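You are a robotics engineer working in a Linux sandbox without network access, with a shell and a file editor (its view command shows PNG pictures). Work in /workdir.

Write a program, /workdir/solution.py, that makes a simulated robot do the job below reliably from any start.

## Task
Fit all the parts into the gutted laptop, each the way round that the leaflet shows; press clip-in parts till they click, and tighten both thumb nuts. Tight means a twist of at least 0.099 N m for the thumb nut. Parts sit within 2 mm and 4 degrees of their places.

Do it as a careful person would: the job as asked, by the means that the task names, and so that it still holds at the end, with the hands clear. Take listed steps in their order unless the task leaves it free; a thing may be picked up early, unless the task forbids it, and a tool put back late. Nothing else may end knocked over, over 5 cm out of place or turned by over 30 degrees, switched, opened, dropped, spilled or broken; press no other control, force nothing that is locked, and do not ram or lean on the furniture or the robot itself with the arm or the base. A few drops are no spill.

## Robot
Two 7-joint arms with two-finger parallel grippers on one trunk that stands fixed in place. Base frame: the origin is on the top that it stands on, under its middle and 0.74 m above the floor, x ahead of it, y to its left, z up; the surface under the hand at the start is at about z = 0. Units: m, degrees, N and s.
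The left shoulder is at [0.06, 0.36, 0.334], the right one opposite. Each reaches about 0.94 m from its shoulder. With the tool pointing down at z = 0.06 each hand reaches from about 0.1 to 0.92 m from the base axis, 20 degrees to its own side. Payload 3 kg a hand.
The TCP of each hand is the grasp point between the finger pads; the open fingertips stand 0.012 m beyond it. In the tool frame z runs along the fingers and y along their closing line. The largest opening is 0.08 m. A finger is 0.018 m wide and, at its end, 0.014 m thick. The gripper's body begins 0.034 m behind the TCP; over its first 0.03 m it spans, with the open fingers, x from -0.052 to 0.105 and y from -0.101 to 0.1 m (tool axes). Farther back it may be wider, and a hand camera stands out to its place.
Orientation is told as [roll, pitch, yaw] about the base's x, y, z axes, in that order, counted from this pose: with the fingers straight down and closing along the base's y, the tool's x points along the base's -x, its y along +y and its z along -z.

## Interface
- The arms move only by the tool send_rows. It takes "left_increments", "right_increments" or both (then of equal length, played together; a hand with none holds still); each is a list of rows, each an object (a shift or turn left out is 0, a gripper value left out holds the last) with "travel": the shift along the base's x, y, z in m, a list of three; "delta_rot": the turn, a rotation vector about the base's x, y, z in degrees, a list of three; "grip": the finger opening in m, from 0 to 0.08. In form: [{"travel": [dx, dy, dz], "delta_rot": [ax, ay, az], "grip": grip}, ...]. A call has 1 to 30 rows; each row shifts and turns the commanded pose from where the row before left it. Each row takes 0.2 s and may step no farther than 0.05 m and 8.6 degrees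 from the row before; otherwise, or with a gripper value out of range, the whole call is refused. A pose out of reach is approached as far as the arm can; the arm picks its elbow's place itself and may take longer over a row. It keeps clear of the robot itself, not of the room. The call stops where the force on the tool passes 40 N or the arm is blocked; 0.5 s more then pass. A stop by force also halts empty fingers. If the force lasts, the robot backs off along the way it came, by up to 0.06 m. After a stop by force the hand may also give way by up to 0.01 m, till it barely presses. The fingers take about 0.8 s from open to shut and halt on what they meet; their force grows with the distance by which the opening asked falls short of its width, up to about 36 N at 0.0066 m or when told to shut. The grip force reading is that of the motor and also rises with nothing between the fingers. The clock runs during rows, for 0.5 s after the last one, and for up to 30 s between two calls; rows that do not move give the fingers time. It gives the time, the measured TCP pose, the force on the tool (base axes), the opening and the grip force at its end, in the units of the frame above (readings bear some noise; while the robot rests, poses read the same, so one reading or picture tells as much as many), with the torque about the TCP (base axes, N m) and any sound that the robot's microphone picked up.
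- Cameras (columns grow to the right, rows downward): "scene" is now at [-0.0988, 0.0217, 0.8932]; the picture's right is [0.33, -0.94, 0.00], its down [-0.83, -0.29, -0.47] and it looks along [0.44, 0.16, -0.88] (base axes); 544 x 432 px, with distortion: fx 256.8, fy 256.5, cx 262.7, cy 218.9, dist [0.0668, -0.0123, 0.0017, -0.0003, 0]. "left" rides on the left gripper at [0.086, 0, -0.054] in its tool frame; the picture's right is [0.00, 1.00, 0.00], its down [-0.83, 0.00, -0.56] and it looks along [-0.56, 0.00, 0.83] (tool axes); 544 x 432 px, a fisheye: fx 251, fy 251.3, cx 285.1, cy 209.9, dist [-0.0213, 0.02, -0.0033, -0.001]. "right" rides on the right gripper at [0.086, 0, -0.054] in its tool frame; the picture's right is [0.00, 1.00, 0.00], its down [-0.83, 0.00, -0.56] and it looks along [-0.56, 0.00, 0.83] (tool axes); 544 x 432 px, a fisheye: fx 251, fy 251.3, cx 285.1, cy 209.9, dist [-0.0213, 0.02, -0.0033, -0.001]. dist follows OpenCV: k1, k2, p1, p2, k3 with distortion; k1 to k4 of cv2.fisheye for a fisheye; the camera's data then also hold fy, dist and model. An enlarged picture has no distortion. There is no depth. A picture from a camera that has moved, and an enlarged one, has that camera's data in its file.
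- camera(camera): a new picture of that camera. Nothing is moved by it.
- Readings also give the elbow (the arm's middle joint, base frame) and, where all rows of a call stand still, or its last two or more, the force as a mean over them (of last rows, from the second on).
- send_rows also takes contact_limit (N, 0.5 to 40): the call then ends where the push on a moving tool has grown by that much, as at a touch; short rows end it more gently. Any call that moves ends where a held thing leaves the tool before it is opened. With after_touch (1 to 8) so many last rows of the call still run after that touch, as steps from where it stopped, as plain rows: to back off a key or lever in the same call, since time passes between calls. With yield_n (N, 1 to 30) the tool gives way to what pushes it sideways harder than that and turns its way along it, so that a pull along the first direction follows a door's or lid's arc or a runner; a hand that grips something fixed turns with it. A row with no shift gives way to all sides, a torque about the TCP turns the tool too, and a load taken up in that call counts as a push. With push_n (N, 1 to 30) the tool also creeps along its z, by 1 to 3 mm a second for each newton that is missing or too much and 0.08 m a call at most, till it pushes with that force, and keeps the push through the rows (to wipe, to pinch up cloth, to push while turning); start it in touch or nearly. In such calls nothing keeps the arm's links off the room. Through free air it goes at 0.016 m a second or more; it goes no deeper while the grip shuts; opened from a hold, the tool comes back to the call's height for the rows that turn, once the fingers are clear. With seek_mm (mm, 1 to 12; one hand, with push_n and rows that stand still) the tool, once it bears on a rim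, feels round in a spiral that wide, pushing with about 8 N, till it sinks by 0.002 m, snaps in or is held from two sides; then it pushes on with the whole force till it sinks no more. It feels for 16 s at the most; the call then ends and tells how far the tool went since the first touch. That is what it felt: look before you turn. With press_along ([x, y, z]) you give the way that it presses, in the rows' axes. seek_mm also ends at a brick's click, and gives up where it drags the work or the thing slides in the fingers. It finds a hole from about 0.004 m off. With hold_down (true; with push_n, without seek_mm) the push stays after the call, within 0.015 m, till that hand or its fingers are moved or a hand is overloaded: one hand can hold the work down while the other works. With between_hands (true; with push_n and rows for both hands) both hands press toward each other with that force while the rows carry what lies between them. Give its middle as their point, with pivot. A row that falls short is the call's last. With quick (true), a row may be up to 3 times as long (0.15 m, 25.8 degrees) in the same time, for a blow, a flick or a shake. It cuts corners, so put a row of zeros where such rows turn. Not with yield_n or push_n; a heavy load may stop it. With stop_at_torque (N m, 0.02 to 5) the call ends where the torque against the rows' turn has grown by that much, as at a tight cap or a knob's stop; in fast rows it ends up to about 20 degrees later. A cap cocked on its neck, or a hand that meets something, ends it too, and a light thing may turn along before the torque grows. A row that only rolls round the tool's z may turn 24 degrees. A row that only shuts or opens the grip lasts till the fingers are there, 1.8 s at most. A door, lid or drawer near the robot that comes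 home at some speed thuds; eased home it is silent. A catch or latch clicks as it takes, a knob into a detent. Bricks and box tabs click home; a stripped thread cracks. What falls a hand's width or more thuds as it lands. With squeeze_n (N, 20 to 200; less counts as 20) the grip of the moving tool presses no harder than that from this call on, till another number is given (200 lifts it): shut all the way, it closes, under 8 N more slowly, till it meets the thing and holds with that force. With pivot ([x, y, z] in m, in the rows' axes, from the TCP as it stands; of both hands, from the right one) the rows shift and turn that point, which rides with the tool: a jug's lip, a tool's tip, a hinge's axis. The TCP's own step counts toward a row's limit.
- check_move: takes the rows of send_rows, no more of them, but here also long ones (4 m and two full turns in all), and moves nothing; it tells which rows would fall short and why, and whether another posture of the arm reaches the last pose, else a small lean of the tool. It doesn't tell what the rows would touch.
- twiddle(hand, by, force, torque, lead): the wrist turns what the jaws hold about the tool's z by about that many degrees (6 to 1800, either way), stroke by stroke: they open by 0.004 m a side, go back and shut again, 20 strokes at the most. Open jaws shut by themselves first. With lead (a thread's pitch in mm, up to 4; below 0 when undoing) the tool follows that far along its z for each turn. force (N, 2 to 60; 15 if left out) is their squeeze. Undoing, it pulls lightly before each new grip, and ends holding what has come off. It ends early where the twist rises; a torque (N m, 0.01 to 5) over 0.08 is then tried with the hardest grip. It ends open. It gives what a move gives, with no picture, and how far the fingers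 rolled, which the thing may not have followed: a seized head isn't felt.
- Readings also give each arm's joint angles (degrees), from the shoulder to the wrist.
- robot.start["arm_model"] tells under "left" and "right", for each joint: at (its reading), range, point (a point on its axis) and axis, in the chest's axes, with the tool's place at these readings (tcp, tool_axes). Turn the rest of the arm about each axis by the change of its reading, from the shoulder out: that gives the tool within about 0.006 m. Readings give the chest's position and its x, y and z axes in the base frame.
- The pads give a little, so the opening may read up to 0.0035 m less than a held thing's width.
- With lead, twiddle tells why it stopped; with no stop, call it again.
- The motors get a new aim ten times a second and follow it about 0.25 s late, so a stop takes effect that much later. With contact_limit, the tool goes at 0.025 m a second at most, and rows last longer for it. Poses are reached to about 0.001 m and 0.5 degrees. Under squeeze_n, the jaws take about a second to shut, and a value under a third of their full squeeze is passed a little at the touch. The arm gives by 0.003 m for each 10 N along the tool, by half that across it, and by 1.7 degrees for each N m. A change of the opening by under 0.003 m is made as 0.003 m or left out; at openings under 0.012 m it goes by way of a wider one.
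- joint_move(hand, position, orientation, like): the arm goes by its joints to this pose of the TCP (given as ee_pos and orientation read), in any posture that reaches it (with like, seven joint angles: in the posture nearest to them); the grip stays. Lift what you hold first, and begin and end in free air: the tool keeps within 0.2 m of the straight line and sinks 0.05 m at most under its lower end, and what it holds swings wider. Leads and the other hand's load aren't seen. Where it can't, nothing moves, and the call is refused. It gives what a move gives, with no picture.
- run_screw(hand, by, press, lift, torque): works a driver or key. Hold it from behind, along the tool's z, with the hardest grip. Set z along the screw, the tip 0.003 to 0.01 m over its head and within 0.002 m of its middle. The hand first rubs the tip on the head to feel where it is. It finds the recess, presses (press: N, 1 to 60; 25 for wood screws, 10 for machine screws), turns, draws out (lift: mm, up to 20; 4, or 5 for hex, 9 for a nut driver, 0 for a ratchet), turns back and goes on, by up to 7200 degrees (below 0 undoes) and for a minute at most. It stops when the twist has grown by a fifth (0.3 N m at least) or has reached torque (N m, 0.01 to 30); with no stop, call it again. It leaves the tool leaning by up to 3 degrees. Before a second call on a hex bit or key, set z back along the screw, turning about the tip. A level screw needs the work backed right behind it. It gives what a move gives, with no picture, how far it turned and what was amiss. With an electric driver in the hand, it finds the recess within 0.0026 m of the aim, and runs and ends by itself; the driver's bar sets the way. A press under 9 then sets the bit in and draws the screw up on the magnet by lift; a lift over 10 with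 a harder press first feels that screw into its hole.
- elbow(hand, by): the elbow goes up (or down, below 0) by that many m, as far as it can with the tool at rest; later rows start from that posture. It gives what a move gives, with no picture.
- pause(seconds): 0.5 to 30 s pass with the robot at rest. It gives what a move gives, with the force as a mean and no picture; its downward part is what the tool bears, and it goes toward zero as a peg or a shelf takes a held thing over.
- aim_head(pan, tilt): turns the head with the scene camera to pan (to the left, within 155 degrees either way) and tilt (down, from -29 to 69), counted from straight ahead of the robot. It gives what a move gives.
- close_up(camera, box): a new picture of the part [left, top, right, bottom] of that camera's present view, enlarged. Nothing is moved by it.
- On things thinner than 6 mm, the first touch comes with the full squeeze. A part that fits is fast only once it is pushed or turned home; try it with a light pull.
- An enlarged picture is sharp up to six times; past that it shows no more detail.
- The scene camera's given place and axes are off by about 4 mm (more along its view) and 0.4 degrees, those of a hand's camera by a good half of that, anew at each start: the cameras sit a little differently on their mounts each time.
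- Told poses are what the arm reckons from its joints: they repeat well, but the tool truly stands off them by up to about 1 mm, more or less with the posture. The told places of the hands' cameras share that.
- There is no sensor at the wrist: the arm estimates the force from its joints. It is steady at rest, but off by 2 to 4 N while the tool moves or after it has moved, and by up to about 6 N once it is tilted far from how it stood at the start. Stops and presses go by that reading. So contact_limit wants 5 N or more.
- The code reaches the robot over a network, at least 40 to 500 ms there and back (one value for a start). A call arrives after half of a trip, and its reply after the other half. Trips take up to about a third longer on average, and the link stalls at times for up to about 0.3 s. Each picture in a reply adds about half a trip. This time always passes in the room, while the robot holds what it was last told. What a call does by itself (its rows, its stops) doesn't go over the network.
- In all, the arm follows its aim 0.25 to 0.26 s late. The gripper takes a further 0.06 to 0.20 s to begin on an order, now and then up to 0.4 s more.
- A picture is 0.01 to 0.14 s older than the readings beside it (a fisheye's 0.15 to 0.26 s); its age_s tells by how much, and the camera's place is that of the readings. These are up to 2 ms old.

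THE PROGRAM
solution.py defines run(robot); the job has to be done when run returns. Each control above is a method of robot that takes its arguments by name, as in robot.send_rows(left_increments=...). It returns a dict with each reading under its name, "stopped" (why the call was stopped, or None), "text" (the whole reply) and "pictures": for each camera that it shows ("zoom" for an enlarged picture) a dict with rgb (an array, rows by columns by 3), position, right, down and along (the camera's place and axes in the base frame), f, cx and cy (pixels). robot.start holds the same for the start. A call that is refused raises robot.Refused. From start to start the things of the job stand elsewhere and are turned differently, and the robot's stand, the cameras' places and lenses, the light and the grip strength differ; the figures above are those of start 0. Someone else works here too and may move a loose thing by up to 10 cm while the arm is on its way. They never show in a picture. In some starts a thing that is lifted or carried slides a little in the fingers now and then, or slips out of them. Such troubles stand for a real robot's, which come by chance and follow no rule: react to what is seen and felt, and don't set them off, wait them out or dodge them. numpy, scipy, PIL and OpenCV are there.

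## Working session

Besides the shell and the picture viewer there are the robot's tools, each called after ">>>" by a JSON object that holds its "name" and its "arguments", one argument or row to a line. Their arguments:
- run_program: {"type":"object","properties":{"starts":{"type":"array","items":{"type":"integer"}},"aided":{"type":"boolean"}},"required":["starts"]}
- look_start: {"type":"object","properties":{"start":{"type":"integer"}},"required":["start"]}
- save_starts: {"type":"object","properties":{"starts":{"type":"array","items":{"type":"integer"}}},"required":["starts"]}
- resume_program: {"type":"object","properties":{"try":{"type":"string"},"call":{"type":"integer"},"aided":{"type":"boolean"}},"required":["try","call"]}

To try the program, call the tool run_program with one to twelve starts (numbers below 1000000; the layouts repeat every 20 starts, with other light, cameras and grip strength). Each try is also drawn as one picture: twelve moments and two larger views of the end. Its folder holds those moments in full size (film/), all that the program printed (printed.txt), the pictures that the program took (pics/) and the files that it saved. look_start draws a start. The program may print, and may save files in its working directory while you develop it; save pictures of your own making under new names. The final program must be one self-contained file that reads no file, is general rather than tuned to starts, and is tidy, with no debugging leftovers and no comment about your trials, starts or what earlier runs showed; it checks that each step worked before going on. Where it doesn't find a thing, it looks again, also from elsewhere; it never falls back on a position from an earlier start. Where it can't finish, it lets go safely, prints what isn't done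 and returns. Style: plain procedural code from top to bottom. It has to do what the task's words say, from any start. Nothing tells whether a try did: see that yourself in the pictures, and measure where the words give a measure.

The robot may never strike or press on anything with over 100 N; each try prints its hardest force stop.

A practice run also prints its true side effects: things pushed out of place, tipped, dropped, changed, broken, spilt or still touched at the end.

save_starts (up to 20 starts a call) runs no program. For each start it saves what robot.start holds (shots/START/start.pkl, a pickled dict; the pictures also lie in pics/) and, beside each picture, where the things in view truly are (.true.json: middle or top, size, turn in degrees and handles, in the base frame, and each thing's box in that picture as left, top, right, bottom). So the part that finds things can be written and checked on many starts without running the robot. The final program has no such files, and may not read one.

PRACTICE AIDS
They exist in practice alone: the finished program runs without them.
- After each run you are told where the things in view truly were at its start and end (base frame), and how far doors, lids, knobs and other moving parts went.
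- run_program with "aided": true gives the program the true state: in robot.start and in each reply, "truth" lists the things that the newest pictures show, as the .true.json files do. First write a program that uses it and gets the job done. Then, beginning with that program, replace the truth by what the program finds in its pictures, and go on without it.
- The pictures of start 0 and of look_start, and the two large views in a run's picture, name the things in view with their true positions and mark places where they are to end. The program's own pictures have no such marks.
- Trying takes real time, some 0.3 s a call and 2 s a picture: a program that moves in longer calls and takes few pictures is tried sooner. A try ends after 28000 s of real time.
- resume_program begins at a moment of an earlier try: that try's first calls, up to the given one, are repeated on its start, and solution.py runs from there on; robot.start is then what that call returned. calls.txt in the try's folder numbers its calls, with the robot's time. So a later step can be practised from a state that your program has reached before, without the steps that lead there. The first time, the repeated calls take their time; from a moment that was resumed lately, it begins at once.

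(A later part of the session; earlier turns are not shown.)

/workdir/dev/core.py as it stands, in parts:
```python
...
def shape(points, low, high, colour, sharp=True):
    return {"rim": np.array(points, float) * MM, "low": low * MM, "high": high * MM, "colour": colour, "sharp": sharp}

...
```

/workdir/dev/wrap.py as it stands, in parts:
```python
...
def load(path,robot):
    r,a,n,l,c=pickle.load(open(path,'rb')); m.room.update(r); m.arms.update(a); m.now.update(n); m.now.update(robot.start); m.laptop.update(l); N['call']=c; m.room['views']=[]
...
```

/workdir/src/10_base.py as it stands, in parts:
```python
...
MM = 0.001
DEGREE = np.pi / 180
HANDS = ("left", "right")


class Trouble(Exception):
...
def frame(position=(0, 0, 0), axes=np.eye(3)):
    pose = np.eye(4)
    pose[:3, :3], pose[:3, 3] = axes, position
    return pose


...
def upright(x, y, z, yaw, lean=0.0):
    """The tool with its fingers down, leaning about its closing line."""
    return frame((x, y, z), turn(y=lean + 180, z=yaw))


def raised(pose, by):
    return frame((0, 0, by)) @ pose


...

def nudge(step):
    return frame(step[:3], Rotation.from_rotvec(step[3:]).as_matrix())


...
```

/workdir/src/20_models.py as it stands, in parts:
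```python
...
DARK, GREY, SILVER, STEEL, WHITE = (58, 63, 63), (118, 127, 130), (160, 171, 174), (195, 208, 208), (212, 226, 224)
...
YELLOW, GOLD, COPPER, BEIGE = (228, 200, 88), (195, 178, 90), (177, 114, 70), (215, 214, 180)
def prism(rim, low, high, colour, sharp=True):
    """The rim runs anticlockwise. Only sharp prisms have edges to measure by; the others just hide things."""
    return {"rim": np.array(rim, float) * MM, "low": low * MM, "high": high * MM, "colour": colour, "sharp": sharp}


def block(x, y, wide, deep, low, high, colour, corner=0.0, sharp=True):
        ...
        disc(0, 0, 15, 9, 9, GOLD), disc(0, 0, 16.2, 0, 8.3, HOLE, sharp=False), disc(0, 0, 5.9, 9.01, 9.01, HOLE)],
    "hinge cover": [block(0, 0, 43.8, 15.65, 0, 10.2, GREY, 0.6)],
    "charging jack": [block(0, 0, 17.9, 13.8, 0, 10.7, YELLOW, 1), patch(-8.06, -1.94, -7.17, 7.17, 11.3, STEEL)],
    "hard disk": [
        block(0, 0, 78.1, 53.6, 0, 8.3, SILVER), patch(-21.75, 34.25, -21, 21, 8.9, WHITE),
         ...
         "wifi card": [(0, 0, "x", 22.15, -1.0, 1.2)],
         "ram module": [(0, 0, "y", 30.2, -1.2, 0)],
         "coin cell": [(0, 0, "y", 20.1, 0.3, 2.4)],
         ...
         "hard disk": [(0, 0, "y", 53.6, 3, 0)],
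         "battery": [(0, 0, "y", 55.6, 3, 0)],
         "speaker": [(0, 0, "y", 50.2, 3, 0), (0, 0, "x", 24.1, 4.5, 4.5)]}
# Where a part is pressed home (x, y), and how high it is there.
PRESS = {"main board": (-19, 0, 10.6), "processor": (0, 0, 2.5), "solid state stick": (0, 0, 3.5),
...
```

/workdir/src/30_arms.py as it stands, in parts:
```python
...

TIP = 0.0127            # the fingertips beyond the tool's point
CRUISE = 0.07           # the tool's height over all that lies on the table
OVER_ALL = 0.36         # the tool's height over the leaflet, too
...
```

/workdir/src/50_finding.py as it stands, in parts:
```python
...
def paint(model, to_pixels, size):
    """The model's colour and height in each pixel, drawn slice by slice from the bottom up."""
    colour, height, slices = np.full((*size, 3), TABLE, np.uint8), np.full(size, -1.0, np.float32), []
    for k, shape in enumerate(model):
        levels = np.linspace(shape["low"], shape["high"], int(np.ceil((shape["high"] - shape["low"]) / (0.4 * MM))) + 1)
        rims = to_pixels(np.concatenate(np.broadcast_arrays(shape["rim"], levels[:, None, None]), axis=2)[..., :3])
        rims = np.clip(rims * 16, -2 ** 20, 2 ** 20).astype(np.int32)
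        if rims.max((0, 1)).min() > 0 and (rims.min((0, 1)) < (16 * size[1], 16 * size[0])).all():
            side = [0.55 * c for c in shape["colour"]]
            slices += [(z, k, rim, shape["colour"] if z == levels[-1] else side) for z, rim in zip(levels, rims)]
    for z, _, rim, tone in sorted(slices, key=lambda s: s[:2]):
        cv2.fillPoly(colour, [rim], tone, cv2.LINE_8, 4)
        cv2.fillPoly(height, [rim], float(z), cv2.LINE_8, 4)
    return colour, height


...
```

```bash
cd /workdir; cp -r src dev/src_v1; python - <<'EOF'
import re
def sub(path, old, new, count=1):
    s=open(path).read(); assert s.count(old)>=1, (path, old); open(path,'w').write(s.replace(old,new,count))
# base
sub('src/10_base.py','''def raised(pose, by):''','''def tips_at(x, y, z, yaw, lean=0.0):
    """The tool with the lowest edge of its fingertips at a point."""
    return upright(x, y, z, yaw, lean) @ frame((0.009 * np.sign(lean), 0, -TIP))


def raised(pose, by):''')
sub('src/10_base.py','''def nudge(step):''','''def backed(pose, height):
    """The tool drawn back along its fingers to a height."""
    return pose @ frame((0, 0, (height - pose[2, 3]) / pose[2, 2]))


def nudge(step):''')
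sub('src/10_base.py','''HANDS = ("left", "right")
''','''HANDS = ("left", "right")
TIP = 0.0127        # the fingertips beyond the tool's point
''')
sub('src/30_arms.py','''TIP = 0.0127            # the fingertips beyond the tool's point
''','')
# models
sub('src/20_models.py','''    return {"rim": np.array(rim, float) * MM, "low": low * MM, "high": high * MM, "colour": colour, "sharp": sharp}
''','''    return {"rim": np.array(rim, float) * MM, "low": low * MM, "high": high * MM, "colour": colour, "sharp": sharp,
            "shade": 0.55}


def smooth(shape):
    """A shape with rounded rims, of which only the outline shows."""
    return dict(shape, shade=1.0)
''')
sub('src/20_models.py','[block(0, 0, 43.8, 15.65, 0, 10.2, GREY, 0.6)]','[smooth(block(0, 0, 43.8, 15.65, 0, 10.2, GREY, 0.6))]')
sub('src/20_models.py','''"charging jack": [block(0, 0, 17.9, 13.8, 0, 10.7, YELLOW, 1), patch''','''"charging jack": [
        smooth(block(0, 0, 17.9, 13.8, 0, 10.7, YELLOW, 1)), patch''')
sub('src/20_models.py','''"ram module": [(0, 0, "y", 30.2, -1.2, 0)]''','''"ram module": [(x, 0, "y", 30.2, -1.2, 0) for x in (0, 20, -20)]''')
sub('src/20_models.py','''"battery": [(0, 0, "y", 55.6, 3, 0)]''','''"battery": [(x, 0, "y", 55.6, 3, 0) for x in (0, 22, -25, -50)]''')
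sub('src/20_models.py','''# Where a part is pressed home''','''# The blocks by which a part can be fetched out of a corner: where (x, y), their size, and the fingertips' height.
HANDLES = {"main board": [(-19, 0, 21.7, 29.7, 4)],
           "processor": [(0, 0, 37.7, 37.7, -1.2)],
           "solid state stick": [(0, 0, 80.3, 22.1, -1.2)],
           "wifi card": [(0, 0, 22.15, 30.2, -1.2)],
           "ram module": [(0, 0, 67.9, 30.2, -1.2)],
           "coin cell": [(0, 0, 20.1, 20.1, 0.3)],
           "cooling fan": [(0, 0, 56.2, 56.2, 1.5)],
           "port board": [(10.5, 0, 8.9, 18, 2.5), (-23.5, 0, 16.5, 14.5, 2.5)],
           "heat sink": [(-46, 23, 10, 16, 10), (0, 0, 30, 76, 8)],
           "thumb nut": [(0, 0, 16.2, 16.2, 1.5)],
           "hinge cover": [(0, 0, 43.8, 15.65, 1.5)],
           "charging jack": [(0, 0, 17.9, 13.8, 1.5)],
           "hard disk": [(0, 0, 78.1, 53.6, 1.5)],
           "battery": [(0, 0, 160, 55.6, 1.5)],
           "speaker": [(0, 0, 24.1, 50.2, 1.5)]}
# Where a part is pressed home''')
sub('src/50_finding.py','side = [0.55 * c for c in shape["colour"]]','side = [shape["shade"] * c for c in shape["colour"]]')
EOF
python - <<'EOF'
import pickle,numpy as np
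s=pickle.load(open('/workdir/shots/0/start.pkl','rb'))
print(s['arm_model']['left']['range'], s['arm_model']['right']['range'])
EOF
cat > solution.py <<'EOF'
import numpy as np, cv2
def run(robot):
    ims=[]
    for pan,tilt in ((150,35),(-150,35),(150,0),(-150,0)):
        robot.aim_head(pan=pan,tilt=tilt); ims.append(robot.camera(camera='scene')['pictures']['scene']['rgb'][...,::-1])
    cv2.imwrite('back.png',np.hstack([cv2.resize(i,None,fx=.6,fy=.6) for i in ims]))
EOF
```

```text
[[-164.0, 164.0], [-99.0, 99.0], [-164.0, 164.0], [6.0, 174.0], [-164.0, 164.0], [-33.0, 179.0], [-209.0, 119.0]] [[-164.0, 164.0], [-99.0, 99.0], [-164.0, 164.0], [6.0, 174.0], [-164.0, 164.0], [-33.0, 179.0], [-209.0, 119.0]]
```

>>> {"name": "run_program", "arguments": {
  "starts": [3,10]
}}

```text
start 3: the program ran to its end; ended at 19 s after 8 calls; force stops 0; side effects: none; picture: runs/040_start3/film.png
truly, at the start (base frame, m): gutted laptop middle [0.313, 0.307, 0.009], turned -84.0 degrees; main board middle [0.37, 0.798, 0.015], turned -62.0 degrees; heat sink middle [0.399, 0.591, 0.009], turned -76.0 degrees; cooling fan middle [0.395, 0.715, 0.005], turned -86.0 degrees; port board middle [0.19, -0.179, 0.005], turned -180.0 degrees; laptop speaker middle [0.672, 0.173, 0.005], turned 44.0 degrees; laptop speaker middle [0.474, -0.061, 0.005], turned -111.0 degrees; processor middle [0.252, -0.027, 0.015], turned -89.0 degrees; ram module middle [0.244, 0.047, 0.016], turned -89.0 degrees; ram module middle [0.306, 0.048, 0.016], turned -89.0 degrees; solid state stick middle [0.31, -0.05, 0.016], turned -89.0 degrees; wifi card middle [0.253, -0.087, 0.016], turned -89.0 degrees; coin cell middle [0.307, -0.122, 0.016], turned -89.0 degrees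; thumb nut middle [0.564, 0.029, 0.005], turned 115.0 degrees; thumb nut middle [0.391, -0.169, 0.005], turned 146.0 degrees; charging jack middle [0.525, 0.044, 0.006], turned -143.0 degrees
truly, at the end (base frame, m): gutted laptop middle [0.313, 0.307, 0.009], turned -84.0 degrees; main board middle [0.37, 0.798, 0.015], turned -62.0 degrees; heat sink middle [0.399, 0.591, 0.009], turned -76.0 degrees; cooling fan middle [0.395, 0.715, 0.005], turned -86.0 degrees; laptop speaker middle [0.672, 0.173, 0.005], turned 44.0 degrees; laptop speaker middle [0.474, -0.061, 0.005], turned -111.0 degrees; processor middle [0.252, -0.027, 0.015], turned -89.0 degrees; ram module middle [0.244, 0.047, 0.016], turned -89.0 degrees; ram module middle [0.306, 0.048, 0.016], turned -89.0 degrees; solid state stick middle [0.31, -0.05, 0.016], turned -89.0 degrees; coin cell middle [0.307, -0.122, 0.016], turned -89.0 degrees; thumb nut middle [0.564, 0.029, 0.005], turned 115.0 degrees; thumb nut middle [0.391, -0.169, 0.005], turned 146.0 degrees; charging jack middle [0.525, 0.044, 0.006], turned -143.0 degrees; hinge cover middle [0.488, -0.2, 0.005], turned 40.0 degrees; slim hard disk middle [0.432, 0.033, 0.004], turned 164.0 degrees

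start 10: the program ran to its end; ended at 19 s after 8 calls; force stops 0; side effects: none; picture: runs/040_start10/film.png
truly, at the start (base frame, m): gutted laptop middle [0.289, 0.047, 0.009], turned -90.0 degrees; main board middle [0.291, 0.545, 0.016], turned -40.0 degrees; heat sink middle [0.351, 0.315, 0.009], turned -81.0 degrees; cooling fan middle [0.345, 0.482, 0.005], turned -81.0 degrees; port board middle [0.453, -0.299, 0.005], turned 17.0 degrees; laptop speaker middle [0.353, -0.449, 0.005], turned -113.0 degrees; laptop speaker middle [0.45, -0.199, 0.005], turned 46.0 degrees; processor middle [0.204, -0.274, 0.015], turned -88.0 degrees; ram module middle [0.195, -0.2, 0.016], turned -88.0 degrees; ram module middle [0.257, -0.198, 0.016], turned -88.0 degrees; solid state stick middle [0.263, -0.295, 0.016], turned -88.0 degrees; wifi card middle [0.207, -0.334, 0.016], turned -88.0 degrees; coin cell middle [0.262, -0.368, 0.016], turned -88.0 degrees; charging jack middle [0.134, -0.081, 0.006], turned -49.0 degrees; hinge cover middle [0.074, -0.219, 0.005], turned -47.0 degrees; hinge cover middle [0.015, -0.093, 0.005], turned -140.0 degrees
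truly, at the end (base frame, m): gutted laptop middle [0.289, 0.047, 0.009], turned -90.0 degrees; heat sink middle [0.351, 0.315, 0.009], turned -81.0 degrees; port board middle [0.453, -0.299, 0.005], turned 17.0 degrees; laptop speaker middle [0.353, -0.449, 0.005], turned -113.0 degrees; laptop speaker middle [0.45, -0.199, 0.005], turned 46.0 degrees; processor middle [0.204, -0.274, 0.015], turned -88.0 degrees; ram module middle [0.195, -0.2, 0.016], turned -88.0 degrees; ram module middle [0.257, -0.198, 0.016], turned -88.0 degrees; solid state stick middle [0.263, -0.295, 0.016], turned -88.0 degrees; wifi card middle [0.207, -0.334, 0.016], turned -88.0 degrees; coin cell middle [0.262, -0.368, 0.016], turned -88.0 degrees; charging jack middle [0.134, -0.081, 0.006], turned -49.0 degrees; slim hard disk middle [0.355, -0.252, 0.004], turned -4.0 degrees; flat battery pack middle [0.524, -0.045, 0.005], turned -146.0 degrees
```

```bash
cd /workdir; python -c "
import cv2,numpy as np
cv2.imwrite('pics/back.png',np.vstack([cv2.imread(f'runs/040_start{k}/back.png') for k in (3,10)]))"
```

```text
(no output)
```

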